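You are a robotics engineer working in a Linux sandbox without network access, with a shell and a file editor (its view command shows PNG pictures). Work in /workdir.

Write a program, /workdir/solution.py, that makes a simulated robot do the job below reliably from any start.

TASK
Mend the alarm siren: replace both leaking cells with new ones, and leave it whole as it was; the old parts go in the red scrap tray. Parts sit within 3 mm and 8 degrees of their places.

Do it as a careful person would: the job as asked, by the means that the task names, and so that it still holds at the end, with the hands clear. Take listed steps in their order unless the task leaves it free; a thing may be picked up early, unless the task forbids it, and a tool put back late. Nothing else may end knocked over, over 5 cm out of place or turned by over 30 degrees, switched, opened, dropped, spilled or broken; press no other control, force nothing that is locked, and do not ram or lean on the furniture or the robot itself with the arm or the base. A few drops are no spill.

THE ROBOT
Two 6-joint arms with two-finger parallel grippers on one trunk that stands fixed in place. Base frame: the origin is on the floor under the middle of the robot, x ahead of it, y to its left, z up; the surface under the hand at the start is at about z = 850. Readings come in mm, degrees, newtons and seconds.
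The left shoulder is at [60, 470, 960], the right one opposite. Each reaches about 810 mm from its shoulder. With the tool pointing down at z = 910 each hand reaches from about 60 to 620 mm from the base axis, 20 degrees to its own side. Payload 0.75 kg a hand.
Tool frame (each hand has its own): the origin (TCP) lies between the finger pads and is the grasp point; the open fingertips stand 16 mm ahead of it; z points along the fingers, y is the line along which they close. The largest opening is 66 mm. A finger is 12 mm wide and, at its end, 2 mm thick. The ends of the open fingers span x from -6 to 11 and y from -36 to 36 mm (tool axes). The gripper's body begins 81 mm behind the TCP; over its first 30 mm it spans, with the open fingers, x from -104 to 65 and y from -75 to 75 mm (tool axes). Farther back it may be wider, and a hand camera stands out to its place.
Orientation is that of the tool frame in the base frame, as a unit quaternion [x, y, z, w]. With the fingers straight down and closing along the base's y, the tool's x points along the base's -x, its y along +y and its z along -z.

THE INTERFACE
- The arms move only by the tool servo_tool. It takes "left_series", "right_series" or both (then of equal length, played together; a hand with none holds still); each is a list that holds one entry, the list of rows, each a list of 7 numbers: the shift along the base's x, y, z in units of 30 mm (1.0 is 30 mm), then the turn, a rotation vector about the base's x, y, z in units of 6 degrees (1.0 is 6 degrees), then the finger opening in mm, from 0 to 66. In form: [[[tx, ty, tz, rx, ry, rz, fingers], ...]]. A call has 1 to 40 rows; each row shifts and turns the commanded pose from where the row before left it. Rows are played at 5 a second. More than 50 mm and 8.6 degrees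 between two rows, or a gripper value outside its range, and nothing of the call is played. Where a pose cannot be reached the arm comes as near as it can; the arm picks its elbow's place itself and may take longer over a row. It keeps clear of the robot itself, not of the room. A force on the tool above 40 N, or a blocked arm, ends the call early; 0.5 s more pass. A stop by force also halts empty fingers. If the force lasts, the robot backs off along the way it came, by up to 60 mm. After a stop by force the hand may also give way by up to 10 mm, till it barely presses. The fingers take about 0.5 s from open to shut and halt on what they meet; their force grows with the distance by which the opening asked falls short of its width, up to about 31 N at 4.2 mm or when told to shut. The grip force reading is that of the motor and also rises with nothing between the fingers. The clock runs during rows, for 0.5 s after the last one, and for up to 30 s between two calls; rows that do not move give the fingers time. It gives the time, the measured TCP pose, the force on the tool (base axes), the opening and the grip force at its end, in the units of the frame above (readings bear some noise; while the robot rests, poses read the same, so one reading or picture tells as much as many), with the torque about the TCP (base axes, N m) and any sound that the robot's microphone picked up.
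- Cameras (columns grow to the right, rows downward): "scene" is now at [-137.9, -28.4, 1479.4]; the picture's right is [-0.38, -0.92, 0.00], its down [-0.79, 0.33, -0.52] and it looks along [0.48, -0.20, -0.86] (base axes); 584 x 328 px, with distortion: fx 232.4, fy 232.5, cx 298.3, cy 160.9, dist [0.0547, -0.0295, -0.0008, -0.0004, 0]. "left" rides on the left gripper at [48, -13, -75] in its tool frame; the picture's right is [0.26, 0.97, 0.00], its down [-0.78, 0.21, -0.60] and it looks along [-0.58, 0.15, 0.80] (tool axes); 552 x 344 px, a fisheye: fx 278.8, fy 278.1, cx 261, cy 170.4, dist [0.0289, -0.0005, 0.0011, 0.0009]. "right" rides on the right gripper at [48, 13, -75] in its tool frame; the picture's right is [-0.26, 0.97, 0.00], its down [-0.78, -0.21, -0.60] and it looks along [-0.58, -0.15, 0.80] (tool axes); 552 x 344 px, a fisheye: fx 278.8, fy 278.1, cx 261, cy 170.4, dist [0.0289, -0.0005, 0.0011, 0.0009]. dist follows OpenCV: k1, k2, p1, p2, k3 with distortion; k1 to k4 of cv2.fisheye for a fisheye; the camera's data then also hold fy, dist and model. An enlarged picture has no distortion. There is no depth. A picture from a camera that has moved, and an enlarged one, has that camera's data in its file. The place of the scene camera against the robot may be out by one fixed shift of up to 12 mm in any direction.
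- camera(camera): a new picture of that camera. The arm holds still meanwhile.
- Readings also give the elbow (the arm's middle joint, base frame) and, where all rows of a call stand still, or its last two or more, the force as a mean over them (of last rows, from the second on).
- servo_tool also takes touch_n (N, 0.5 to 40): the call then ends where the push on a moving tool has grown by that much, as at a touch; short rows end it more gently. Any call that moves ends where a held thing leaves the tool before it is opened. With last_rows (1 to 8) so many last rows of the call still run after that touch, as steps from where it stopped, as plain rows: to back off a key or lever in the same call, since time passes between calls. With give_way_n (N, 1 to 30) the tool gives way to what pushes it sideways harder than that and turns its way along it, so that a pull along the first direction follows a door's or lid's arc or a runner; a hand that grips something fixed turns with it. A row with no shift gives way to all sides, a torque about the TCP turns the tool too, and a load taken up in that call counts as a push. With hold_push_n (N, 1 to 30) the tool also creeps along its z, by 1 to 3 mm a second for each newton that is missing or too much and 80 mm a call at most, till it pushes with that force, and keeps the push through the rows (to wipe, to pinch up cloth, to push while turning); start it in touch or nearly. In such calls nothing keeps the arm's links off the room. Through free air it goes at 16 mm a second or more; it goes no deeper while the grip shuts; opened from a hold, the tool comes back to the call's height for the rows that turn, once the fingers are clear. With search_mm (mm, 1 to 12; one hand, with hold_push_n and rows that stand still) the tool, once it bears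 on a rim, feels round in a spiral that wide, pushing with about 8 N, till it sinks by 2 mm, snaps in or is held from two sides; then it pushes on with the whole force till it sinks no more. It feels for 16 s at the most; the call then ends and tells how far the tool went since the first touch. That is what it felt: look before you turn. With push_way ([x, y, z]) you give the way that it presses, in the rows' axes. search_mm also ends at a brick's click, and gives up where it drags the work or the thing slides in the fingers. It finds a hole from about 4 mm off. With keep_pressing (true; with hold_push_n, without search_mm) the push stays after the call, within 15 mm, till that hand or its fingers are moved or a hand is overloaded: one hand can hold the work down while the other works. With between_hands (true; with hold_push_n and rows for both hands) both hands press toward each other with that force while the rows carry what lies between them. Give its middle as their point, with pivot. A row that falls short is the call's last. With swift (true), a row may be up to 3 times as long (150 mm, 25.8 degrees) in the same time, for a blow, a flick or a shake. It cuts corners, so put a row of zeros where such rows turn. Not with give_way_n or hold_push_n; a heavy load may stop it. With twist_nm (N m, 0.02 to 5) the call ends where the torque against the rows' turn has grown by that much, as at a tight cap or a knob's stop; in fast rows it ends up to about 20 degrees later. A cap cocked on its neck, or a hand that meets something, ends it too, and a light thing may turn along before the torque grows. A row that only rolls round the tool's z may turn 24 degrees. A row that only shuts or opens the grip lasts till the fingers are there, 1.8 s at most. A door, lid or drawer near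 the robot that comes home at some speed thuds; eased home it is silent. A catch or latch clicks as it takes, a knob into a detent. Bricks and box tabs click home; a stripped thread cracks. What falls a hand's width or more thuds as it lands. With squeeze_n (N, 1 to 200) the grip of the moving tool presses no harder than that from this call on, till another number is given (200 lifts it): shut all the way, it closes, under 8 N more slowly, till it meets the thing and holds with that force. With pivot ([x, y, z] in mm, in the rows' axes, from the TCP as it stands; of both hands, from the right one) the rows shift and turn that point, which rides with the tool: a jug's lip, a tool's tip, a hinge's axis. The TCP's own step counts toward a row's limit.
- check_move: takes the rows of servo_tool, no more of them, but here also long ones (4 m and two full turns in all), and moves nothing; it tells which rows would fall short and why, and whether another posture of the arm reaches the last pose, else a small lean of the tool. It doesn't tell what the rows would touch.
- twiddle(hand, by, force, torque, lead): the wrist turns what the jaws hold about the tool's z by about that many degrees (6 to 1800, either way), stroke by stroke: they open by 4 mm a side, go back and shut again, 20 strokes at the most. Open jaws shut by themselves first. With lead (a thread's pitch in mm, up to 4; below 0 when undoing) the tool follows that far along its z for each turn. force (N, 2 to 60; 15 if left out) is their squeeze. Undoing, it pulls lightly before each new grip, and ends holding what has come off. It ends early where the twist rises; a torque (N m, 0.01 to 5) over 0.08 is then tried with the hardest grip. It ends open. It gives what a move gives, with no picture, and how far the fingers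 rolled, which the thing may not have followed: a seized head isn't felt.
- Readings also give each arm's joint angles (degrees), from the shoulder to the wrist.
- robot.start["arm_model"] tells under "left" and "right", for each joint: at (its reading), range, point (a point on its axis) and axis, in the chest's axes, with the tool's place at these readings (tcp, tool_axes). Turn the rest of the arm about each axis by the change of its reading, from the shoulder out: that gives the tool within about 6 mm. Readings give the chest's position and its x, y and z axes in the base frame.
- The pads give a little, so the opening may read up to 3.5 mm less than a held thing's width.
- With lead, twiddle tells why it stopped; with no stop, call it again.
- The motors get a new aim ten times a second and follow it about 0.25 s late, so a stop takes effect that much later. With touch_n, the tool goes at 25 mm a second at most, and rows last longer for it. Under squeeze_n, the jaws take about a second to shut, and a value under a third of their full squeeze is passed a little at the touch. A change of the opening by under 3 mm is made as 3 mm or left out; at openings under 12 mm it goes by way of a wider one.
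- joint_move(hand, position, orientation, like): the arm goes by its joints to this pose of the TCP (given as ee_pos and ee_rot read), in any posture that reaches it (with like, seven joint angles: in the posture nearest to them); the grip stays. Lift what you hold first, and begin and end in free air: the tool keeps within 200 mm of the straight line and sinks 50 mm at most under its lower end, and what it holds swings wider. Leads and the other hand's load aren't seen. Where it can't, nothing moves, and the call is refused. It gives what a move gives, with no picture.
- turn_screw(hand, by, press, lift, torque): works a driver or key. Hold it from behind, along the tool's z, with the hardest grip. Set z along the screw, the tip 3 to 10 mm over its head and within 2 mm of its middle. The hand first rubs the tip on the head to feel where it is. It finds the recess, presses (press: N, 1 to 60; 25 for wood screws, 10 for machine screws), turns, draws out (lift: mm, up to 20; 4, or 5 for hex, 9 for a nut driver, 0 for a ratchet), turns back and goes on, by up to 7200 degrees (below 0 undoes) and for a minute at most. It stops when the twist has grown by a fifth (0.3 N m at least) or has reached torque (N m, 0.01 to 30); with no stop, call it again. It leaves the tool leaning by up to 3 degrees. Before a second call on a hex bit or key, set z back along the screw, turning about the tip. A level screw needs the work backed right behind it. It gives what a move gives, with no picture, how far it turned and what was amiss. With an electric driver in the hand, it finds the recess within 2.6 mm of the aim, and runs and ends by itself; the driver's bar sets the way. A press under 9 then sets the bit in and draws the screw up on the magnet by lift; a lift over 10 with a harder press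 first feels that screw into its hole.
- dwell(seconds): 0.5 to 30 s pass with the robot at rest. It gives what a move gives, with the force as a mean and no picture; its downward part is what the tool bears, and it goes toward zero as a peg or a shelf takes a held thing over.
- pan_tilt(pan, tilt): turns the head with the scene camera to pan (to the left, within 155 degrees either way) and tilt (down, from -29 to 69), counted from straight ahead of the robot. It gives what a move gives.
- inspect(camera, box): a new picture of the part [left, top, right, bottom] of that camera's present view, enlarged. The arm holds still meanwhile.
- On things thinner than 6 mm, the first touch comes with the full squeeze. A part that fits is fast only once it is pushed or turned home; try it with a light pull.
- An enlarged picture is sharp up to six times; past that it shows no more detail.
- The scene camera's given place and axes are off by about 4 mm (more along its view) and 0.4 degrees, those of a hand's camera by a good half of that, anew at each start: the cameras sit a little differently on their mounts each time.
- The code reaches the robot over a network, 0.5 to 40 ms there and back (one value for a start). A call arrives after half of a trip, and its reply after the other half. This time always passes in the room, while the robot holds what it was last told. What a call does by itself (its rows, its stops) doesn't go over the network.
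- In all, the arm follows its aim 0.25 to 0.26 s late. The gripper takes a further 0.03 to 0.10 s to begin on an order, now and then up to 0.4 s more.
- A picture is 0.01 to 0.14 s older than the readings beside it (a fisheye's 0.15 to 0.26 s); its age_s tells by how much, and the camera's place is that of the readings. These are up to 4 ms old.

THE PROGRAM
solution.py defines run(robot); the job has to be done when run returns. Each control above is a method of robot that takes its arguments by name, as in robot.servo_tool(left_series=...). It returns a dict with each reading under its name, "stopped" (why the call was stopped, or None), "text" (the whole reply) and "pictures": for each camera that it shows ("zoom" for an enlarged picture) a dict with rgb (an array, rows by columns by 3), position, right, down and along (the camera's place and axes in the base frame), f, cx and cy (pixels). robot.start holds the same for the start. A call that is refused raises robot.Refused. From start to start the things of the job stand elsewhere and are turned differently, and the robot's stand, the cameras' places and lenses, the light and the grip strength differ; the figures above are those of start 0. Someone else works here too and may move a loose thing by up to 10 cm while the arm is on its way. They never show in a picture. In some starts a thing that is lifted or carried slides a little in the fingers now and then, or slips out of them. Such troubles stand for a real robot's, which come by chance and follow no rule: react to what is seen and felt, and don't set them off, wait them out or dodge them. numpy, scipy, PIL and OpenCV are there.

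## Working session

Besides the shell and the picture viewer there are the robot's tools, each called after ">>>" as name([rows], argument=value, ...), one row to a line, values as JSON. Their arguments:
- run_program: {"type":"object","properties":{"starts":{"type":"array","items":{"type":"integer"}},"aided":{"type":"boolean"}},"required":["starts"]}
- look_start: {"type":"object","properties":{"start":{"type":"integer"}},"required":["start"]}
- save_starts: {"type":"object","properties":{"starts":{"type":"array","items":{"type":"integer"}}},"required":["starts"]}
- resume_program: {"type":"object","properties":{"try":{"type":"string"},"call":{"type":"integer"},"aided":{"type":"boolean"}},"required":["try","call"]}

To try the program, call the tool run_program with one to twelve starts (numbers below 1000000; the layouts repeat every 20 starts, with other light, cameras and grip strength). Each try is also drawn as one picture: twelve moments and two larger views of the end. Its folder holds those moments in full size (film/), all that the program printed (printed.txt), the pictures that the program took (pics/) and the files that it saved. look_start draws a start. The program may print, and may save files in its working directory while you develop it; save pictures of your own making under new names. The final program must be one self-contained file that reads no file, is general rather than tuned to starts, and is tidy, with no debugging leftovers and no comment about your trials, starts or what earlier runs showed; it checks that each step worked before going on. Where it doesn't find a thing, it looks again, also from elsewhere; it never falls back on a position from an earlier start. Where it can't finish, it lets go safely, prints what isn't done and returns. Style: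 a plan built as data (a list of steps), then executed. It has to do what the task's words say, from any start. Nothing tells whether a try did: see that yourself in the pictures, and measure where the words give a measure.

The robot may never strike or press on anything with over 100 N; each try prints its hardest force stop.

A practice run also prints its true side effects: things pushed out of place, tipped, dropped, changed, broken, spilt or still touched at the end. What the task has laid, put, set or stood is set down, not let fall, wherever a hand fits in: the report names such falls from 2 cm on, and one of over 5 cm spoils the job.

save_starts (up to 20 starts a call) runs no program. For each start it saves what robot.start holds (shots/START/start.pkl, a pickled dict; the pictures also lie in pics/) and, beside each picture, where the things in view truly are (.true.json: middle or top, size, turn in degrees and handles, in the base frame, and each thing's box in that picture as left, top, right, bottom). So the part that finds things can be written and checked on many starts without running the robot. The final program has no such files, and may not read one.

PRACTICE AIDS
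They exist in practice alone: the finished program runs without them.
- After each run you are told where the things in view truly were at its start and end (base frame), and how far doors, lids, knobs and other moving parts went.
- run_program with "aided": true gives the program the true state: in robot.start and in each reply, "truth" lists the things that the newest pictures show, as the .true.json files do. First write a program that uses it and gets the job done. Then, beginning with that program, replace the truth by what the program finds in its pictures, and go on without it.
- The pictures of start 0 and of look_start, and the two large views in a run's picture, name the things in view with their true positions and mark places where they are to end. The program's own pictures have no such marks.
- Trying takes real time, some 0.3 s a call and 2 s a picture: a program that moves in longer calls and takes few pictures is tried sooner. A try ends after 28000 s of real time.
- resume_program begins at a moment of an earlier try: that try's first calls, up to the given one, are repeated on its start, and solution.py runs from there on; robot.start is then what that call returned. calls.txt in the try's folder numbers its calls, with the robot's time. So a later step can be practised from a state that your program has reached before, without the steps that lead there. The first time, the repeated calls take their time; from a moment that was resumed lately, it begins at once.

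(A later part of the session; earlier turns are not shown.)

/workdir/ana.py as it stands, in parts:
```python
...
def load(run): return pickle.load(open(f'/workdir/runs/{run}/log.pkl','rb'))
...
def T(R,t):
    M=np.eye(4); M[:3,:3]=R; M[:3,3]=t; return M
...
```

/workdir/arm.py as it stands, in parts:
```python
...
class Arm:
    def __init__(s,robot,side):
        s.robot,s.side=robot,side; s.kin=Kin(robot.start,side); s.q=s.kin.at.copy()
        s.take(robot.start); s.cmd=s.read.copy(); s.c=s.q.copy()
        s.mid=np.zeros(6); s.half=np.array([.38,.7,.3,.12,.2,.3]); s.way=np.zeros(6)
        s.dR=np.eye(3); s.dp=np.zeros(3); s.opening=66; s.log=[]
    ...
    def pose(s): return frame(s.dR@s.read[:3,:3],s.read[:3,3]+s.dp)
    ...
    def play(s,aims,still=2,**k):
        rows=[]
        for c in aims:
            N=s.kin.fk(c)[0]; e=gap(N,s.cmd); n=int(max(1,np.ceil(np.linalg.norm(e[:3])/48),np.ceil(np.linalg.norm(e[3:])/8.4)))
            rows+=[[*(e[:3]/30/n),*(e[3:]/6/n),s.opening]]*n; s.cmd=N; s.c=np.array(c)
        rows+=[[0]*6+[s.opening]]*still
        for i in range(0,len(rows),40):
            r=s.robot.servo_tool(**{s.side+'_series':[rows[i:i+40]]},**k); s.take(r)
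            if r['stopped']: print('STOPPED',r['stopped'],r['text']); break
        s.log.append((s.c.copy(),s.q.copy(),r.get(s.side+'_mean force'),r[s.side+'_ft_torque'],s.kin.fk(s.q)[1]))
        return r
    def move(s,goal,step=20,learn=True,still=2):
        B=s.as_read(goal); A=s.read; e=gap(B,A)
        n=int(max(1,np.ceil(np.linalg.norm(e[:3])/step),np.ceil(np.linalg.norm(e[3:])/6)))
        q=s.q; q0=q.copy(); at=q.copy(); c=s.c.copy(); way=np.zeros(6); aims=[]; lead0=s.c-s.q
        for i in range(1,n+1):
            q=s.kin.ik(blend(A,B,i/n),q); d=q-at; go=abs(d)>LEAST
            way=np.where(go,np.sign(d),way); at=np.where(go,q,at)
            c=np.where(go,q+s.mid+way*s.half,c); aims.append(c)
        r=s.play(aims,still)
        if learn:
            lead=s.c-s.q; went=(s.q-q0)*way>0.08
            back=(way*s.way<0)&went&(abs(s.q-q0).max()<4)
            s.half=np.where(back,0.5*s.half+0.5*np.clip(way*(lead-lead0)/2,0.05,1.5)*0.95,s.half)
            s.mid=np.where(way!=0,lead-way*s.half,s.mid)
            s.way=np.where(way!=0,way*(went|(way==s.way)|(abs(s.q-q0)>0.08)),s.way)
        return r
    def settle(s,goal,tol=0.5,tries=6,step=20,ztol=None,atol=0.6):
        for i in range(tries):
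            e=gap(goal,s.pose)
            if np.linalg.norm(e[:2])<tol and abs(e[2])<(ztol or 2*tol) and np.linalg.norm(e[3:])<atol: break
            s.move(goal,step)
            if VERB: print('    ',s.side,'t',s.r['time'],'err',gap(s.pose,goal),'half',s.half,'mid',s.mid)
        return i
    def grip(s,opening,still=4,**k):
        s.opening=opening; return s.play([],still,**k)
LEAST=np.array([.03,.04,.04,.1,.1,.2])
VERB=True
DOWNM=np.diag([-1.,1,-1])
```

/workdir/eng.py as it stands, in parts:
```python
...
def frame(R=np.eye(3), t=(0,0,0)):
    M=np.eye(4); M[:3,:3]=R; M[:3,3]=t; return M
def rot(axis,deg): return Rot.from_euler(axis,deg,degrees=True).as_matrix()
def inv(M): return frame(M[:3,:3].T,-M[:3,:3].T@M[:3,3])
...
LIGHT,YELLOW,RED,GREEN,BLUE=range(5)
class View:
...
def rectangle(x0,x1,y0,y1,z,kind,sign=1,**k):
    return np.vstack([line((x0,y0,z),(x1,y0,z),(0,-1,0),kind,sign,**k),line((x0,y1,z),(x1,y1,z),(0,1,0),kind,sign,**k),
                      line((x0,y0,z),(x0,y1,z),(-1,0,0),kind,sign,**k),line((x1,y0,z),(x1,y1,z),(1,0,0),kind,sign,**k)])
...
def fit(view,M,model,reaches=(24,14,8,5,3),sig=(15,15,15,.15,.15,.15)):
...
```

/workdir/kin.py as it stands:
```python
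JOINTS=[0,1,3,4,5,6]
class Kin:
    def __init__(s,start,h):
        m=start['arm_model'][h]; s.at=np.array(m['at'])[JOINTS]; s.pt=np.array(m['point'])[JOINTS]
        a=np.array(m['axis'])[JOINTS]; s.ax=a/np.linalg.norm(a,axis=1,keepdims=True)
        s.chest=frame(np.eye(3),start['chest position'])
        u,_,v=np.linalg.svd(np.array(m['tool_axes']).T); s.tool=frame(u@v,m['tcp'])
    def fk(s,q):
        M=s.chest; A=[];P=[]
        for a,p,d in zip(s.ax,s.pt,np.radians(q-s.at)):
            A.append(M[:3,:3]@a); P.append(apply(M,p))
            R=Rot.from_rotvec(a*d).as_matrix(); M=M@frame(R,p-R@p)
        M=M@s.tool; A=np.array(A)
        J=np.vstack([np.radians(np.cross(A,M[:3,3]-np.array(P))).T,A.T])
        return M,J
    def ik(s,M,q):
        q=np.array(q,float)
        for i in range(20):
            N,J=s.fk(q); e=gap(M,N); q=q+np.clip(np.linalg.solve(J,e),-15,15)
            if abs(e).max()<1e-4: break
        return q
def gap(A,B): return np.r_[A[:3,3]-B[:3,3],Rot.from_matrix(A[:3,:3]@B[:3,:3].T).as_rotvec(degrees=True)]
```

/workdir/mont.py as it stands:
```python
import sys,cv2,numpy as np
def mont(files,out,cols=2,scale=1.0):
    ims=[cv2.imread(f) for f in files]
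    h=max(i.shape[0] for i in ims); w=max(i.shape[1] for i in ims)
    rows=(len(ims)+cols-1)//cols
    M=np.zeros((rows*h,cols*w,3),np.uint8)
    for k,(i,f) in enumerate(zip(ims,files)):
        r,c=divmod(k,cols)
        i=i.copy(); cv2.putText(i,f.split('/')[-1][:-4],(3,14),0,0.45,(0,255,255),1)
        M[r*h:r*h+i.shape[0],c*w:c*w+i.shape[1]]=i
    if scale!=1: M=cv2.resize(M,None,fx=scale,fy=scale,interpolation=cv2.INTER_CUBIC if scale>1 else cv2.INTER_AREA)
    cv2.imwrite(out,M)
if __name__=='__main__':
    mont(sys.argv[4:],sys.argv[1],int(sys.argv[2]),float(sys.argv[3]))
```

View /tmp/m.png

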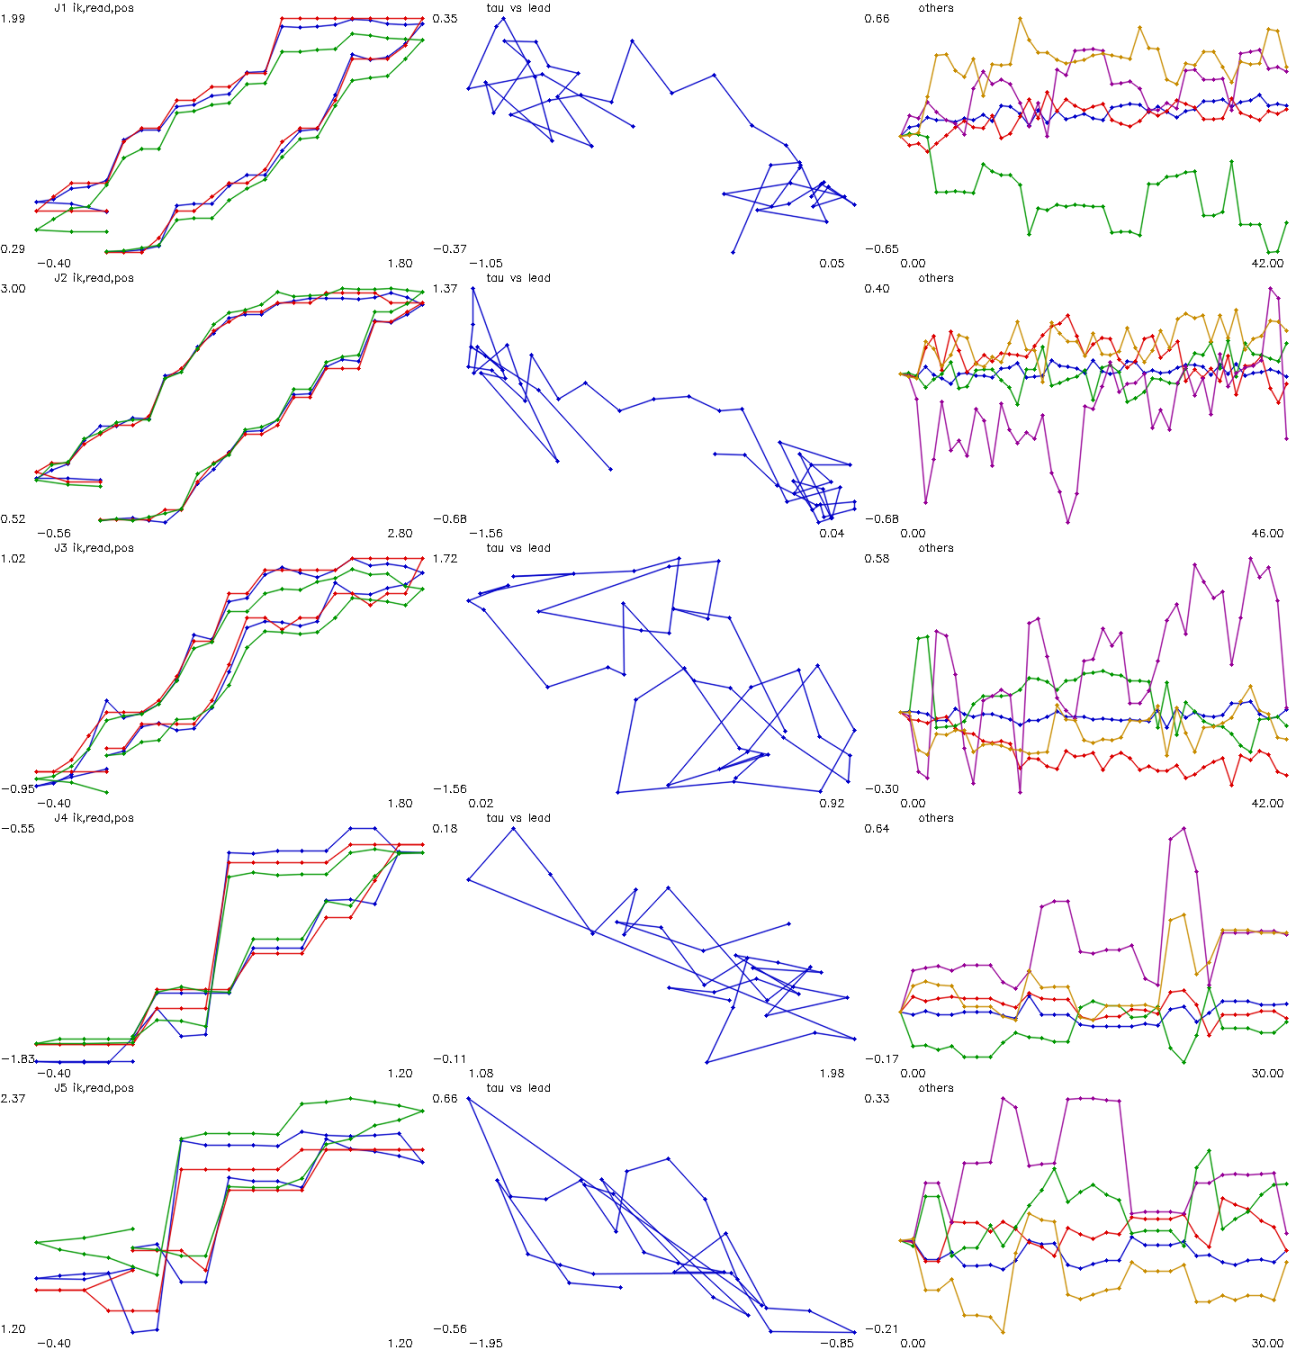

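```bash
cd /workdir; python3 - <<'E'
s=open('arm.py').read()
a=s.index("        if learn:"); b=s.index("        return r\n    def settle")
s=s[:a]+"""        if learn:
            lead=s.c-s.q; rate=np.where(abs(s.q-q0)>3,1,0.6)
            s.mid=np.where(way!=0,s.mid+rate*(lead-way*s.half-s.mid),s.mid)
"""+s[b:]
s=s.replace("[.38,.7,.3,.12,.2,.3]","[.34,.6,.2,.1,.15,.25]").replace("LEAST=np.array([.03,.04,.04,.1,.1,.2])","LEAST=np.array([.05,.06,.06,.15,.15,.3])")
s=s.replace("print('    ',s.side,'t',s.r['time'],'err',gap(s.pose,goal),'half',s.half,'mid',s.mid)","print('    ',s.side,'t',s.r['time'],'err',gap(s.pose,goal))")
s=s.replace("    def grip(s,","""    def force(s): return np.array(s.r.get(s.side+'_mean force') or s.r[s.side+'_wrist_force'])
    def lead(s,F,T=(0,0,0)):
        J=s.kin.fk(s.q)[1]
        return np.degrees((np.degrees(J[:3].T)@F/1000+J[3:].T@T)/KP)
    def look(s,W,E,box=[120,0,400,280],first=False,tag='',sig=(15,15,15,.15,.15,.15)):
        p=shot(s.robot,s.side,box,tag,s); v=View(p); mount=inv(s.read)@v.pose
        M,info=fit(v,inv(s.pose@mount)@W,(lambda c:E) if not callable(E) else E,reaches=(40,24,14,8,5,3) if first else (14,8,5,3),sig=sig)
        Tt=W@inv(M)@inv(mount)
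        s.dR=Tt[:3,:3]@s.read[:3,:3].T; s.dp=Tt[:3,3]-s.read[:3,3]
        print('   look',s.side,'score',round(info['score'],2),'dp',s.dp,'dR',Rot.from_matrix(s.dR).as_rotvec(degrees=True),'true',Tt[:3,3])
        SHOTS[-1]['M']=M
    def grip(s,""")
s+="""
KP=np.array([80,80,80,10,10,10.])
SHOTS=[]
def shot(robot,cam,box=None,tag='',arm=None):
    r=robot.camera(camera=cam) if box is None else robot.inspect(camera=cam,box=box)
    p=list(r['pictures'].values())[0]
    SHOTS.append(dict(cam=cam,box=box,tag=tag,pic=p,truth=r.get('truth'),read=arm and arm.read,pose=arm and arm.pose,gap=arm and arm.gap))
    return p
def truth(r=None):
    t=(r.get('truth') if r else SHOTS[-1]['truth']) or []
    return [(x['name'][-10:],x['centre'],x.get('yaw'),x.get('tilt')) for x in t if 'centre' in x and ('cell' in x['name'] or x['name'] in('siren cover','alarm siren base'))]
COVER=np.vstack([rectangle(-60,-28,-20,20,34,LIGHT),rectangle(28,60,-9,9,34,YELLOW)])
def tool(W,p,tilt,turn):
    return W@frame(rot('y',tilt)@rot('z',turn)@DOWNM,p)
"""
open('arm.py','w').write(s)
E
cat > exp.py <<'E'
def run(robot):
    L,R=Arm(robot,'left'),Arm(robot,'right')
    robot.pan_tilt(pan=0,tilt=55)
    W=frame(rot('z',-90),[317,-30,858])
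    R.move(tool(W,[130,0,150],20,0))
    L.settle(tool(W,[-20,0,110],-30,180),tol=3,atol=2)
    L.look(W,COVER,first=True)
    L.opening=50
    L.settle(tool(W,[-84,0,60],-30,180),tol=1.5,atol=1)
    L.look(W,COVER)
    L.settle(tool(W,[-84,0,20],-30,180),tol=1,atol=1)
    L.look(W,COVER)
    L.grip(0); print(L.gap)
    shot(robot,'scene',[230,90,350,170]); print(truth())
    c0=L.c.copy()
    for F in (4,8,12,16):
        L.play([c0+L.lead(np.array([0,0,-F]))],4); print(F,L.force(),L.r['left_ft_torque'],L.pose[:3,3],L.c-L.q)
    L.look(W,COVER)
    R.dp=np.array([-4,10,-6.])
    R.settle(tool(W,[10,0,90],20,0),tol=3,atol=2)
    R.look(W,COVER,first=True)
    R.settle(tool(W,[0,0,55],20,0),tol=1,atol=1)
    R.look(W,COVER)
    R.settle(tool(W,[0,0,31],20,0),tol=1,atol=1)
    R.grip(0); print(R.gap)
    R.look(W,COVER)
    shot(robot,'scene',[230,90,350,170]); print(truth())
    c0=R.c.copy(); z0=R.pose[2,3]
    for F in (3,5,7,9,11,13,15,18,21):
        r=R.play([c0+R.lead(np.array([0,0,F]))],4); print(F,R.force(),R.r['right_ft_torque'],R.pose[:3,3],R.c-R.q,[l for l in r['text'].split('\n') if ': [' not in l])
        shot(robot,'scene',[230,90,350,170]); print(truth())
        if R.pose[2,3]-z0>25: break
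    pickle.dump((SHOTS,L.log,R.log),open('log.pkl','wb'))
E
cat explib.py eng.py kin.py arm.py exp.py > solution.py; python3 -c "
exec(open('solution.py').read())
W=frame(rot('z',-90),[317,-30,858]); print(tool(W,[0,0,31],20,0)); print(tool(W,[-84,0,31],-30,180))"
```

```text
[[ -0.     1.    -0.   317.  ]
 [  0.94   0.     0.34 -30.  ]
 [  0.34   0.    -0.94 889.  ]
 [  0.     0.     0.     1.  ]]
[[  0.    -1.     0.   317.  ]
 [ -0.87  -0.    -0.5   54.  ]
 [  0.5   -0.    -0.87 889.  ]
 [  0.     0.     0.     1.  ]]
```

>>> run_program(starts=[0], aided=true)

```text
start 0: the program ran to its end; ended at 51 s after 48 calls; force stops 1, the hardest at 42 N; side effects: al base is still touched; al lid is still touched; picture: runs/010_start0/film.png
truly, at the start (base frame, mm): new green cell middle [292.0, -165.0, 870.0], turned -90.0 degrees; new green cell middle [348.0, -165.0, 870.0], turned -90.0 degrees; siren cover middle [317.0, -30.0, 887.0], turned -90.0 degrees; red scrap tray top [337.0, 155.0, 862.0], turned -90.0 degrees; red scrap tray middle [337.0, 155.0, 869.0], turned -90.0 degrees; alarm siren base middle [317.0, -27.0, 870.0], turned -90.0 degrees; narrow blue kit board middle [325.0, -40.0, 858.0], turned -90.0 degrees; preheater dial middle [511.0, 44.0, 874.0], turned to 0.0 degrees (shut 0.0, open 240.0); preheater power key middle [520.0, 0.0, 876.0], slid to -0.0 (shut 0.0, open 2.0); pliers middle [513.0, -109.0, 858.0], turned -70.0 degrees; iron cord middle [576.0, -304.0, 856.0]; siren leaflet middle [359.0, -551.0, 983.0], turned -92.0 degrees; board preheater middle [600.0, 90.0, 875.0], turned -90.0 degrees; flux brush middle [598.0, -402.0, 854.0], turned 2.0 degrees; lacquer brush middle [598.0, -422.0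, 854.0], turned 2.0 degrees; soldering iron middle [701.0, -215.0, 891.0], turned -90.0 degrees
truly, at the end (base frame, mm): new green cell middle [292.0, -164.0, 870.0], turned -90.0 degrees; new green cell middle [348.0, -164.0, 870.0], turned -90.0 degrees; siren cover middle [322.0, -7.0, 922.0], turned -93.0 degrees; leaking cell middle [299.0, -40.0, 876.0], turned -91.0 degrees; red scrap tray top [336.0, 156.0, 862.0], turned -90.0 degrees; alarm siren base middle [313.0, -20.0, 870.0], turned -91.0 degrees; narrow blue kit board middle [324.0, -39.0, 858.0], turned -90.0 degrees; red scrap tray middle [336.0, 156.0, 869.0], turned -90.0 degrees; preheater dial middle [511.0, 44.0, 874.0], turned to 0.0 degrees (shut 0.0, open 240.0); preheater power key middle [520.0, 0.0, 876.0], slid to -0.0 (shut 0.0, open 2.0); pliers middle [513.0, -109.0, 858.0], turned -70.0 degrees; board preheater middle [600.0, 90.0, 875.0], turned -90.0 degrees; glass dish middle [670.0, -105.0, 857.0], turned -90.0 degrees; preheater cord middle [667.0, 231.0, 872.0]; iron cord middle [576.0, -304.0, 856.0]; soldering iron middle [701.0, -215.0, 891.0], turned -90.0 degrees
truly, parts that move: preheater dial turns from 0 (shut) to 240 (open) degrees: 0 at the start, 0 to 0 on the way, 0 at the end; preheater power key slides from 0 (shut) to 2 (open) mm: -0 at the start, -0 to -0 on the way, -0 at the end
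01], [0.0, -0.0001, 1.0]]
head pan, tilt: [0.0, 55.0]
stops so far: 1, the hardest at 42 N
stopped in row 1 (left hand): the force on the tool passed its limit at 42 N (the readings are from after the stop); the commanded pose is now the measured one
57.1
   look right score 0.91 dp [ 2.45  3.96 -3.45] dR [ 1.96 -2.21  2.22] true [316.05 -30.84 887.75]
[('green cell', [292.0, -164.0, 870.0], -90.0, 9), ('green cell', [348.0, -164.0, 870.0], -90.0, 9), ('iren cover', [311.0, -24.0, 887.0], -91.0, 0), ('siren base', [311.0, -21.0, 870.0], -91.0, 0)]
3 [-0.04 -1.67 -5.86] [-0.4, 0.46, 0.09] [316.55 -30.44 887.85] [-1.06 -1.13 -0.54  2.6  -2.37 -2.46] ['time: 46.5', 'left_finger_gap: 27.5', 'left_grip_force: 31.0', 'right_finger_gap: 57.1', 'right_grip_force: 31.4', 'stops so far: 1, the hardest at 42 N']
[('green cell', [292.0, -164.0, 870.0], -90.0, 9), ('green cell', [348.0, -164.0, 870.0], -90.0, 9), ('iren cover', [311.0, -24.0, 887.0], -91.0, 0), ('siren base', [311.0, -21.0, 870.0], -91.0, 0)]
5 [-2.94 -6.17 -4.93] [-0.27, 0.01, 0.06] [319.15 -28.44 893.45] [-0.86 -1.39 -0.83  2.61 -2.45 -2.3 ] ['time: 48.0', 'left_finger_gap: 27.5', 'left_grip_force: 31.2', 'right_finger_gap: 57.1', 'right_grip_force: 31.2', 'heard: pop', 'stops so far: 1, the hardest at 42 N']
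[('green cell', [292.0, -164.0, 870.0], -90.0, 9), ('green cell', [348.0, -164.0, 870.0], -90.0, 9), ('iren cover', [314.0, -22.0, 893.0], -92.0, 1), ('siren base', [313.0, -19.0, 870.0], -91.0, 0)]
7 [-2.03 -8.07 -6.76] [-0.3, 0.06, 0.16] [323.15 -27.24 897.85] [-0.6  -2.   -0.72  3.18 -3.14 -2.28] ['time: 49.6', 'left_finger_gap: 27.5', 'left_grip_force: 30.7', 'right_finger_gap: 57.1', 'right_grip_force: 31.0', 'stops so far: 1, the hardest at 42 N']
[('green cell', [292.0, -164.0, 870.0], -90.0, 9), ('green cell', [348.0, -164.0, 870.0], -90.0, 9), ('iren cover', [318.0, -20.0, 898.0], -92.0, 1), ('aking cell', [300.0, -39.0, 875.0], -91.0, 0), ('siren base', [315.0, -18.0, 870.0], -91.0, 0)]
9 [ 0.7   0.77 -3.3 ] [-0.07, 0.07, -0.02] [326.75 -13.74 921.55] [-0.94 -1.07 -0.23  2.45 -1.81 -2.8 ] ['time: 51.1', 'left_finger_gap: 27.5', 'left_grip_force: 30.9', 'right_finger_gap: 57.1', 'right_grip_force: 30.9', 'stops so far: 1, the hardest at 42 N']
[('green cell', [292.0, -164.0, 870.0], -90.0, 9), ('green cell', [348.0, -164.0, 870.0], -90.0, 9), ('iren cover', [322.0, -7.0, 922.0], -93.0, 4), ('aking cell', [299.0, -40.0, 876.0], -91.0, 0), ('siren base', [313.0, -20.0, 870.0], -91.0, 0)]
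```

```bash
cd /workdir; grep -v "^left_\|^right_\|^chest\|^head" runs/010_start0/printed.txt | cut -c1-170 | head -60; python3 mont.py /tmp/m.png 3 0.8 $(ls runs/010_start0/pics/*zoom.png | sed -n '2p;3p;4p;8p;9p;13p'); cat runs/010_start0/calls.txt | tail -12 | tr '\n' ';'
```

```text
     left t 9.5 err [-0.9   2.4  -5.2   1.93 -0.31  0.42]
   look left score 1.0 dp [3.97 6.21 4.44] dR [-1.04  4.03  3.33] true [320.07  -1.39 967.24]
     left t 11.3 err [ 0.47  0.41  0.84 -0.09 -0.37  1.  ]
     left t 12.4 err [-2.43  2.21 -2.96  0.5   0.44 -0.42]
     left t 13.5 err [ 0.97  0.01 -1.36 -0.16 -0.19 -0.15]
   look left score 1.0 dp [5.4  4.86 4.82] dR [-1.05  4.48  3.94] true [319.4   52.66 917.02]
     left t 14.8 err [ 1.1   0.16  2.22 -0.13 -0.44  0.31]
     left t 15.9 err [-1.8   1.36 -1.38  0.23  0.33 -0.33]
     left t 17.0 err [-1.4   0.46 -1.98  0.23  0.37 -0.18]
     left t 18.1 err [ 0.7  -1.34  1.12 -0.06  0.14  0.24]
     left t 19.2 err [ 1.5  -2.24  1.92 -0.25 -0.03  0.28]
     left t 20.3 err [ 1.3  -1.34  1.42 -0.25 -0.27  0.01]
   look left score 1.0 dp [6.31 5.04 4.79] dR [-1.06  4.4   4.23] true [319.21  52.84 879.39]
27.5
[('green cell', [292.0, -165.0, 870.0], -90.0, 9), ('green cell', [348.0, -165.0, 870.0], -90.0, 9), ('iren cover', [317.0, -30.0, 887.0], -90.0, 0), ('siren base', [317.
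4 [ 6.25 -8.48  3.95] [-0.36, -0.06, 0.15] [318.01  53.54 879.49] [-0.43  1.07  0.88  2.77  0.86 -3.99]
8 [ 6.88 -9.96 15.35] [-0.24, -0.06, 0.27] [317.61  53.94 879.49] [-0.34  2.5   1.73  1.39  2.03 -3.12]
12 [  9.08 -13.37  24.42] [-0.6, -0.16, 0.43] [317.31  54.54 879.59] [-0.26  3.92  2.69  0.26  2.95 -3.04]
16 [ 11.35 -16.66  32.54] [-0.57, -0.09, 0.28] [315.71  57.44 877.59] [-0.19  5.29  3.5  -0.25  3.42 -2.86]
   look left score 0.07 dp [7.83 5.96 4.13] dR [-1.29  4.08  3.15] true [317.23  58.36 876.93]
     right t 30.2 err [-0.3  -3.6  -7.9  -0.96  0.55 -0.31]
     right t 31.3 err [ 0.4   0.8  -0.6  -0.29  0.23 -0.37]
   look right score 1.0 dp [ 1.12  5.78 -2.94] dR [ 1.56 -2.03  2.12] true [322.52 -43.42 950.46]
     right t 32.8 err [-2.18 -0.92  1.46 -0.29  0.03  0.18]
     right t 34.0 err [ 0.72 -1.12 -1.54 -0.2   0.39 -0.41]
     right t 35.0 err [-0.28  1.18  0.06  0.05  0.3  -0.34]
     right t 36.2 err [ 0.72  1.48  1.86  0.12 -0.3  -0.21]
     right t 37.3 err [ 0.62  1.78  2.36  0.37 -0.26  0.05]
     right t 38.4 err [ 0.22  0.68  1.36  0.21 -0.14  0.24]
   look right score 1.0 dp [ 1.89  4.61 -2.95] dR [ 1.75 -1.98  2.21] true [317.99 -30.49 914.35]
     right t 39.7 err [ 0.29  1.61  2.95  0.15 -0.25 -0.12]
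     right t 40.8 err [0.09 1.01 0.35 0.14 0.04 0.1 ]
     right t 41.9 err [ 0.19 -1.29 -1.85 -0.18 -0.15  0.23]
     right t 43.0 err [-1.01 -2.69 -1.55 -0.52 -0.02  0.33]
     right t 44.1 err [ 0.69 -0.09 -0.75  0.22 -0.2   0.06]
STOPPED stopped in row 1 (left hand): the force on the tool passed its limit at 42 N (the readings are from after the stop); the commanded pose is now the measured one ti
right joints allow a turn about the tool's z of: [30.0, -310.0]
stops so far: 1, the hardest at 42 N
stopped in row 1 (left hand): the force on the tool passed its limit at 42 N (the readings are from after the stop); the commanded pose is now the measured one
57.1
   look right score 0.91 dp [ 2.45  3.96 -3.45] dR [ 1.96 -2.21  2.22] true [316.05 -30.84 887.75]
[('green cell', [292.0, -164.0, 870.0], -90.0, 9), ('green cell', [348.0, -164.0, 870.0], -90.0, 9), ('iren cover', [311.0, -24.0, 887.0], -91.0, 0), ('siren base', [311.
3 [-0.04 -1.67 -5.86] [-0.4, 0.46, 0.09] [316.55 -30.44 887.85] [-1.06 -1.13 -0.54  2.6  -2.37 -2.46] ['time: 46.5', 'left_finger_gap: 27.5', 'left_grip_force: 31.0', 'ri
[('green cell', [292.0, -164.0, 870.0], -90.0, 9), ('green cell', [348.0, -164.0, 870.0], -90.0, 9), ('iren cover', [311.0, -24.0, 887.0], -91.0, 0), ('siren base', [311.
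5 [-2.94 -6.17 -4.93] [-0.27, 0.01, 0.06] [319.15 -28.44 893.45] [-0.86 -1.39 -0.83  2.61 -2.45 -2.3 ] ['time: 48.0', 'left_finger_gap: 27.5', 'left_grip_force: 31.2', 'r
[('green cell', [292.0, -164.0, 870.0], -90.0, 9), ('green cell', [348.0, -164.0, 870.0], -90.0, 9), ('iren cover', [314.0, -22.0, 893.0], -92.0, 1), ('siren base', [313.
7 [-2.03 -8.07 -6.76] [-0.3, 0.06, 0.16] [323.15 -27.24 897.85] [-0.6  -2.   -0.72  3.18 -3.14 -2.28] ['time: 49.6', 'left_finger_gap: 27.5', 'left_grip_force: 30.7', 'ri
[('green cell', [292.0, -164.0, 870.0], -90.0, 9), ('green cell', [348.0, -164.0, 870.0], -90.0, 9), ('iren cover', [318.0, -20.0, 898.0], -92.0, 1), ('aking cell', [300.
9 [ 0.7   0.77 -3.3 ] [-0.07, 0.07, -0.02] [326.75 -13.74 921.55] [-0.94 -1.07 -0.23  2.45 -1.81 -2.8 ] ['time: 51.1', 'left_finger_gap: 27.5', 'left_grip_force: 30.9', '
[('green cell', [292.0, -164.0, 870.0], -90.0, 9), ('green cell', [348.0, -164.0, 870.0], -90.0, 9), ('iren cover', [322.0, -7.0, 922.0], -93.0, 4), ('aking cell', [299.0
37 44.1 s servo_tool;38 45.0 s servo_tool;39 45.0 s inspect;40 45.0 s inspect;41 46.5 s servo_tool;42 46.5 s inspect;43 48.0 s servo_tool;44 48.0 s inspect;45 49.6 s servo_tool;46 49.6 s inspect;47 51.1 s servo_tool;48 51.1 s inspect;
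```

View /tmp/m.png

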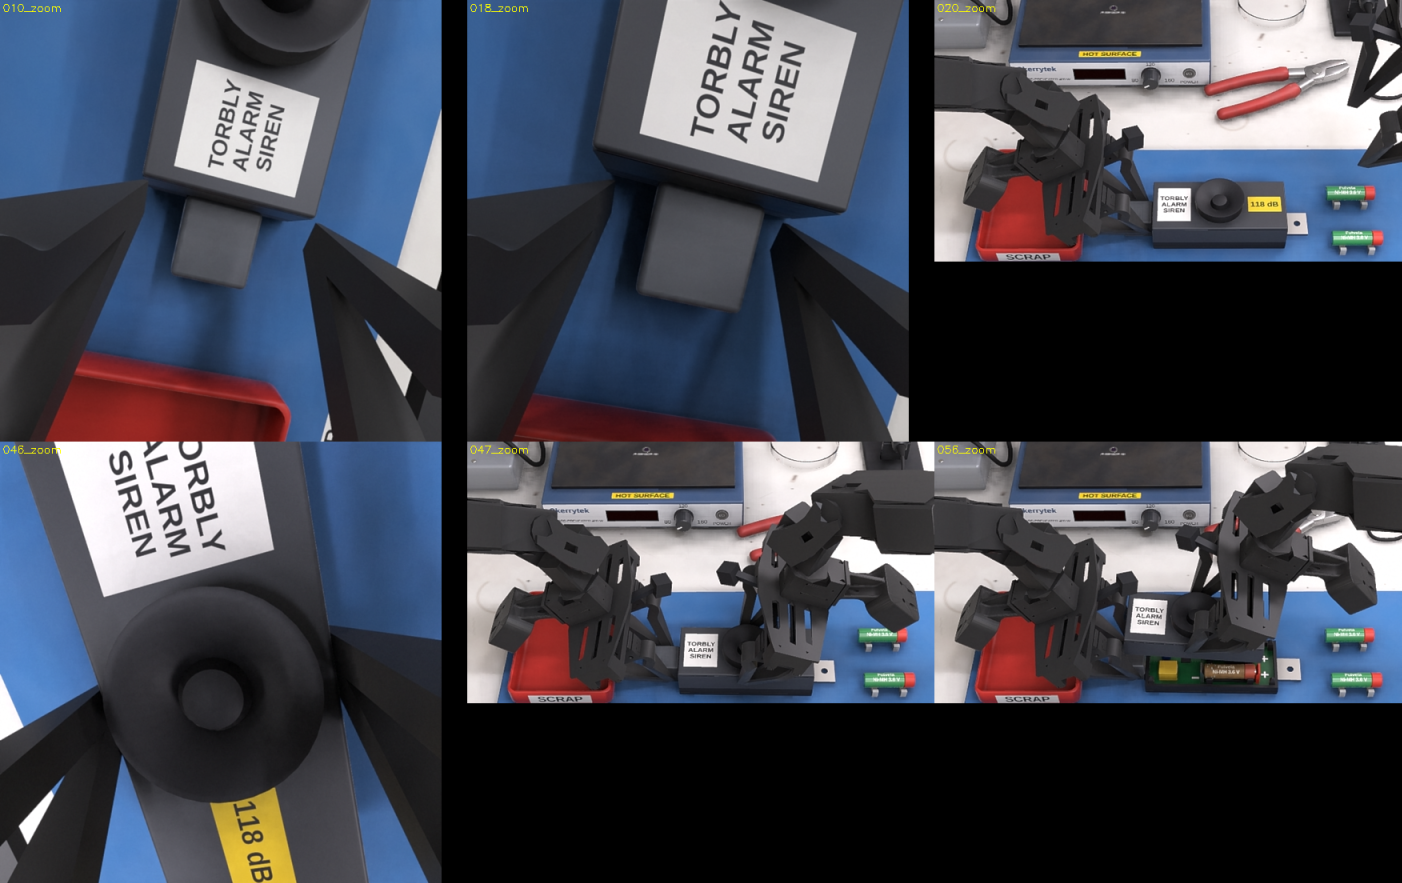

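```bash
cd /workdir; cat > a4.py <<'E'
from ana import *
S,LL,RL=load('010_start0')
for log in (LL[-5:],RL[-5:]):
  for c,q,F,Tq,J in log:
    tau=np.degrees(J[:3].T)@np.array(F)/1000+J[3:].T@np.array(Tq)
    print(c-q,tau)
  lead=np.array([l[0]-l[1] for l in log]); tau=np.array([np.degrees(J[:3].T)@np.array(F)/1000+J[3:].T@np.array(Tq) for c,q,F,Tq,J in log])
  print([round(np.polyfit(np.radians(lead[:,j]),tau[:,j],1)[0]) for j in range(6)])
E
python3 a4.py
```

```text
[-0.39 -0.43 -0.06  3.31 -0.1  -3.52] [-0.39 -0.24 -1.32  0.13 -0.79  0.07]
[-0.43  1.07  0.88  2.77  0.86 -3.99] [-0.65 -3.15 -5.26  0.72 -2.35  0.11]
[-0.34  2.5   1.73  1.39  2.03 -3.12] [-0.66 -8.74 -9.44  1.33 -3.2   0.21]
[-0.26  3.92  2.69  0.26  2.95 -3.04] [ -0.89 -13.84 -14.14   2.11  -4.7    0.31]
[-0.19  5.29  3.5  -0.25  3.42 -2.86] [ -0.86 -17.99 -18.03   2.56  -5.67   0.21]
[-91, -185, -271, -37, -75, 9]
[-1.11 -0.04  0.15  2.12 -1.78 -2.35] [ 0.46 -0.05  1.11  0.25  0.91  0.06]
[-1.06 -1.13 -0.54  2.6  -2.37 -2.46] [-0.32  3.63  2.92 -0.27  1.1   0.07]
[-0.86 -1.39 -0.83  2.61 -2.45 -2.3 ] [-0.24  3.14  3.94 -0.62  1.7  -0.05]
[-0.6  -2.   -0.72  3.18 -3.14 -2.28] [-1.05  4.17  4.9  -1.    2.01 -0.13]
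[-0.94 -1.07 -0.23  2.45 -1.81 -2.8 ] [-0.13  1.78  0.96 -0.11  0.1   0.04]
[-134, -126, -221, -68, -66, -12]
```

```bash
cd /workdir; sed -i 's/KP=np.array(\[80,80,80,10,10,10.\])/KP=np.array([50,190,250,35,70,15.])/' arm.py
cat > exp.py <<'E'
def heard(r): return [l for l in r['text'].split('\n') if 'heard' in l]
def run(robot):
    global VERB
    VERB=False
    L,R=Arm(robot,'left'),Arm(robot,'right')
    robot.pan_tilt(pan=0,tilt=55)
    W=frame(rot('z',-90),[317,-30,858])
    R.move(tool(W,[130,0,150],20,0))
    L.settle(tool(W,[-20,0,110],-30,180),tol=3,atol=2)
    L.look(W,COVER,first=True)
    L.opening=50
    L.settle(tool(W,[-84,0,60],-30,180),tol=1.5,atol=1)
    L.look(W,COVER)
    L.settle(tool(W,[-84,0,20],-30,180),tol=1.5,atol=1)
    L.grip(0); print(L.gap)
    c0=L.c.copy()
    for F in (4,8):
        L.play([c0+L.lead(np.array([0,0,-F]))],4); print(F,L.force(),L.r['left_ft_torque'],L.pose[:3,3],L.c-L.q)
    R.dp=np.array([-4,10,-6.])
    R.settle(tool(W,[10,0,90],20,0),tol=3,atol=2)
    R.look(W,COVER,first=True)
    R.settle(tool(W,[0,0,55],20,0),tol=1,atol=1)
    R.look(W,COVER)
    R.settle(tool(W,[0,0,31],20,0),tol=1.5,atol=1)
    R.grip(0); print(R.gap)
    c0=R.c.copy(); z0=R.pose[2,3]
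    for F in range(1,22):
        r=R.play([c0+R.lead(np.array([0,0,F]))],2); print(F,R.force(),R.pose[:3,3],heard(r))
        if R.pose[2,3]-z0>8: break
    R.move(tool(W,[0,0,80],20,0))
    R.move(tool(W,[40,72,80],20,0))
    R.settle(tool(W,[40,72,26],20,0),tol=1.5,atol=1)
    R.move(tool(W,[40,72,17],20,0),step=3)
    R.grip(66)
    R.move(tool(W,[40,72,90],20,0))
    L.play([c0 for c0 in [L.q+L.mid]]); L.grip(50)
    L.move(tool(W,[-84,0,70],-30,180))
    shot(robot,'left',[120,0,400,280],arm=L)
    L.move(tool(W,[-250,0,180],-10,180))
    shot(robot,'scene',[260,125,330,160]); print(truth())
    for p,t,a in [([0,0,90],0,90),([30,0,60],0,90),([30,-15,50],0,90),([20,0,90],20,0),([45,0,55],20,0),([35,13,40],10,0),([0,0,70],0,180),([30,0,50],0,180),([30,0,60],0,135)]:
        R.move(tool(W,p,t,a),still=3)
        shot(robot,'right',[120,0,400,280],arm=R)
    print(SHOTS[-1]['truth'])
    pickle.dump((SHOTS,L.log,R.log),open('log.pkl','wb'))
E
cat explib.py eng.py kin.py arm.py exp.py > solution.py
```

```text
(no output)
```

>>> run_program(starts=[0], aided=true)

```text
start 0: the program ran to its end; ended at 93 s after 68 calls; force stops 0; side effects: none; picture: runs/011_start0/film.png
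truly, at the start (base frame, mm): new green cell middle [292.0, -165.0, 870.0], turned -90.0 degrees; new green cell middle [348.0, -165.0, 870.0], turned -90.0 degrees; siren cover middle [317.0, -30.0, 887.0], turned -90.0 degrees; red scrap tray top [337.0, 155.0, 862.0], turned -90.0 degrees; red scrap tray middle [337.0, 155.0, 869.0], turned -90.0 degrees; alarm siren base middle [317.0, -27.0, 870.0], turned -90.0 degrees; narrow blue kit board middle [325.0, -40.0, 858.0], turned -90.0 degrees; preheater dial middle [511.0, 44.0, 874.0], turned to 0.0 degrees (shut 0.0, open 240.0); preheater power key middle [520.0, 0.0, 876.0], slid to -0.0 (shut 0.0, open 2.0); pliers middle [513.0, -109.0, 858.0], turned -70.0 degrees; iron cord middle [576.0, -304.0, 856.0]; siren leaflet middle [359.0, -551.0, 983.0], turned -92.0 degrees; board preheater middle [600.0, 90.0, 875.0], turned -90.0 degrees; flux brush middle [598.0, -402.0, 854.0], turned 2.0 degrees; lacquer brush middle [598.0, -422.0, 854.0], turned 2.0 degrees; soldering iron middle [701.0, -215.0, 891.0], turned -90.0 degrees
truly, at the end (base frame, mm): new green cell middle [292.0, -165.0, 870.0], turned -90.0 degrees; new green cell middle [348.0, -165.0, 870.0], turned -90.0 degrees; siren cover middle [391.0, -71.0, 875.0], turned -90.0 degrees; leaking cell middle [303.0, -48.0, 875.0], turned -90.0 degrees; leaking cell middle [331.0, -48.0, 875.0], turned -90.0 degrees; red scrap tray top [337.0, 155.0, 862.0], turned -90.0 degrees; narrow blue kit board middle [325.0, -40.0, 858.0], turned -90.0 degrees; alarm siren base middle [317.0, -27.0, 870.0], turned -90.0 degrees; red scrap tray middle [337.0, 155.0, 869.0], turned -90.0 degrees; pliers middle [513.0, -109.0, 858.0], turned -70.0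 degrees; preheater power key middle [520.0, 0.0, 876.0], slid to -0.0 (shut 0.0, open 2.0); preheater dial middle [511.0, 44.0, 874.0], turned to 0.0 degrees (shut 0.0, open 240.0); board preheater middle [600.0, 90.0, 875.0], turned -90.0 degrees; iron cord middle [576.0, -304.0, 856.0]; glass dish middle [670.0, -105.0, 857.0], turned -90.0 degrees; soldering iron middle [701.0, -215.0, 891.0], turned -90.0 degrees
truly, parts that move: preheater dial turns from 0 (shut) to 240 (open) degrees: 0 at the start, 0 to 0 on the way, 0 at the end; preheater power key slides from 0 (shut) to 2 (open) mm: -0 at the start, -0 to -0 on the way, -0 at the end
.0], -90.0, 0), ('siren base', [317.0, -27.0, 870.0], -90.0, 0)]
[{'name': 'new green cell', 'centre': [292.0, -165.0, 870.0], 'size': [50.0, 14.0, 14.0], 'yaw': -90.0, 'tilt': 9, 'foot_top_z': [862.0, 878.0]}, {'name': 'new green cell', 'centre': [348.0, -165.0, 870.0], 'size': [50.0, 14.0, 14.0], 'yaw': -90.0, 'tilt': 9, 'foot_top_z': [862.0, 878.0]}, {'name': 'siren cover', 'centre': [391.0, -71.0, 875.0], 'size': [130.0, 58.0, 34.0], 'yaw': -90.0, 'tilt': 0, 'foot_top_z': [858.0, 892.0]}, {'name': 'leaking cell', 'centre': [303.0, -48.0, 875.0], 'size': [50.0, 14.0, 14.0], 'yaw': -90.0, 'tilt': 0, 'foot_top_z': [868.0, 882.0]}, {'name': 'leaking cell', 'centre': [331.0, -48.0, 875.0], 'size': [50.0, 14.0, 14.0], 'yaw': -90.0, 'tilt': 0, 'foot_top_z': [868.0, 882.0]}, {'name': 'red scrap tray', 'top': [337.0, 155.0, 862.0], 'size': [90.0, 120.0], 'yaw': -90.0}, {'name': 'narrow blue kit board', 'centre': [325.0, -40.0, 858.0], 'size': [520.0, 190.0, 17.0], 'yaw': -90.0, 'tilt': 0, 'foot_top_z': [850.0, 867.0]}, {'name': 'alarm siren base', 'centre': [317.0, -27.0, 870.0], 'size': [184.0, 58.0, 24.0], 'yaw': -90.0, 'tilt':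 0, 'foot_top_z': [858.0, 882.0]}, {'name': 'red scrap tray', 'centre': [337.0, 155.0, 869.0], 'size': [100.0, 130.0, 22.0], 'yaw': -90.0, 'tilt': 0, 'foot_top_z': [858.0, 880.0]}, {'name': 'pliers', 'centre': [513.0, -109.0, 858.0], 'size': [173.0, 40.0, 16.0], 'yaw': -70.0, 'tilt': 1, 'foot_top_z': [848.0, 867.0], 'handles': [[506.0, -68.0, 857.0]]}, {'name': 'preheater power key', 'centre': [520.0, 0.0, 876.0], 'handles': [[519.0, 0.0, 876.0]], 'moves': 'slides', 'axis': [1.0, 0.0, 0.0], 'now': -0.0, 'shut_open': [0.0, 2.0]}, {'name': 'preheater dial', 'centre': [511.0, 44.0, 874.0], 'handles': [[510.0, 44.0, 874.0]], 'moves': 'turns', 'axis': [1.0, 0.0, 0.0], 'pivot': [520.0, 44.0, 874.0], 'now': 0.0, 'shut_open': [0.0, 240.0]}, {'name': 'board preheater', 'centre': [600.0, 90.0, 875.0], 'size': [230.0, 160.0, 50.0], 'yaw': -90.0, 'tilt': 0, 'foot_top_z': [850.0, 900.0]}, {'name': 'iron cord', 'centre': [576.0, -304.0, 856.0], 'corners': [[756.0, -343.0, 878.0], [505.0, -214.0, 853.0], [509.0, -367.0, 852.0], [756.0, -343.0, 878.0]], 'top_z': 891.0}, {'name': 'glass dish', 'centre': [670.0, -105.0, 857.0], 'size': [88.0, 88.0, 14.0], 'yaw': -90.0, 'tilt': 0, 'foot_top_z': [850.0, 864.0]}, {'name': 'soldering iron', 'centre': [701.0, -215.0, 891.0], 'size': [21.0, 198.0, 21.0], 'yaw': -90.0, 'tilt': 0, 'foot_top_z': [881.0, 902.0]}]
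```

```bash
cd /workdir; cut -c1-170 runs/011_start0/printed.txt | head -24; python3 mont.py /tmp/m.png 3 1 $(ls runs/011_start0/pics/*zoom.png | sed -n '6p;7p;9p;10p;11p;14p')
```

```text
   look left score 1.0 dp [4.15 6.   4.52] dR [-1.07  4.04  3.33] true [320.25  -1.3  967.72]
   look left score 1.0 dp [5.35 4.67 5.  ] dR [-1.01  4.47  3.91] true [318.05  52.57 918.4 ]
27.5
4 [0.97 0.46 8.11] [-0.05, 0.3, -0.07] [317.35  55.07 878.2 ] [-0.32  1.37  0.04  2.68  0.35 -3.39]
8 [ 1.07  0.64 12.56] [-0.16, 0.27, 0.04] [317.35  55.07 878.2 ] [-0.33  1.97  0.31  2.37  0.58 -3.45]
   look right score 1.0 dp [-3.67 10.21 -2.92] dR [ 1.49 -1.98  0.95] true [319.03 -37.69 953.28]
   look right score 0.99 dp [-3.37 10.13 -3.03] dR [ 1.66 -1.97  0.93] true [317.43 -29.27 914.37]
57.5
1 [0.51 0.02 4.48] [316.23 -29.27 890.27] []
2 [ 0.33 -0.6   3.52] [316.23 -29.17 890.27] []
3 [-0.71 -1.39  0.33] [316.23 -29.17 890.27] []
4 [-0.44 -1.43  0.15] [316.23 -29.17 890.27] []
5 [-0.31 -1.93 -0.44] [316.23 -29.17 890.27] []
6 [-0.32 -1.35 -2.26] [316.13 -29.27 890.27] []
7 [-0.46 -1.64 -2.67] [316.13 -29.17 890.27] []
8 [-0.98 -2.33 -6.39] [316.13 -29.17 890.37] []
9 [ 1.75  1.17 -5.37] [316.13 -29.17 890.27] []
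10 [ 0.26 -0.36 -6.4 ] [316.13 -29.17 890.27] []
11 [ 0.71 -0.3  -7.28] [316.03 -29.17 890.27] []
12 [-0.73 -3.54 -5.93] [316.53 -28.77 892.27] ['heard: pop']
13 [ 1.19 -1.72 -3.57] [316.73 -28.67 892.67] []
14 [-1.23 -3.87 -3.22] [316.63 -28.67 892.87] []
15 [-0.02 -2.52 -3.41] [317.13 -28.07 894.67] []
16 [ 0.3  -3.25 -5.05] [317.43 -28.07 895.07] []
```

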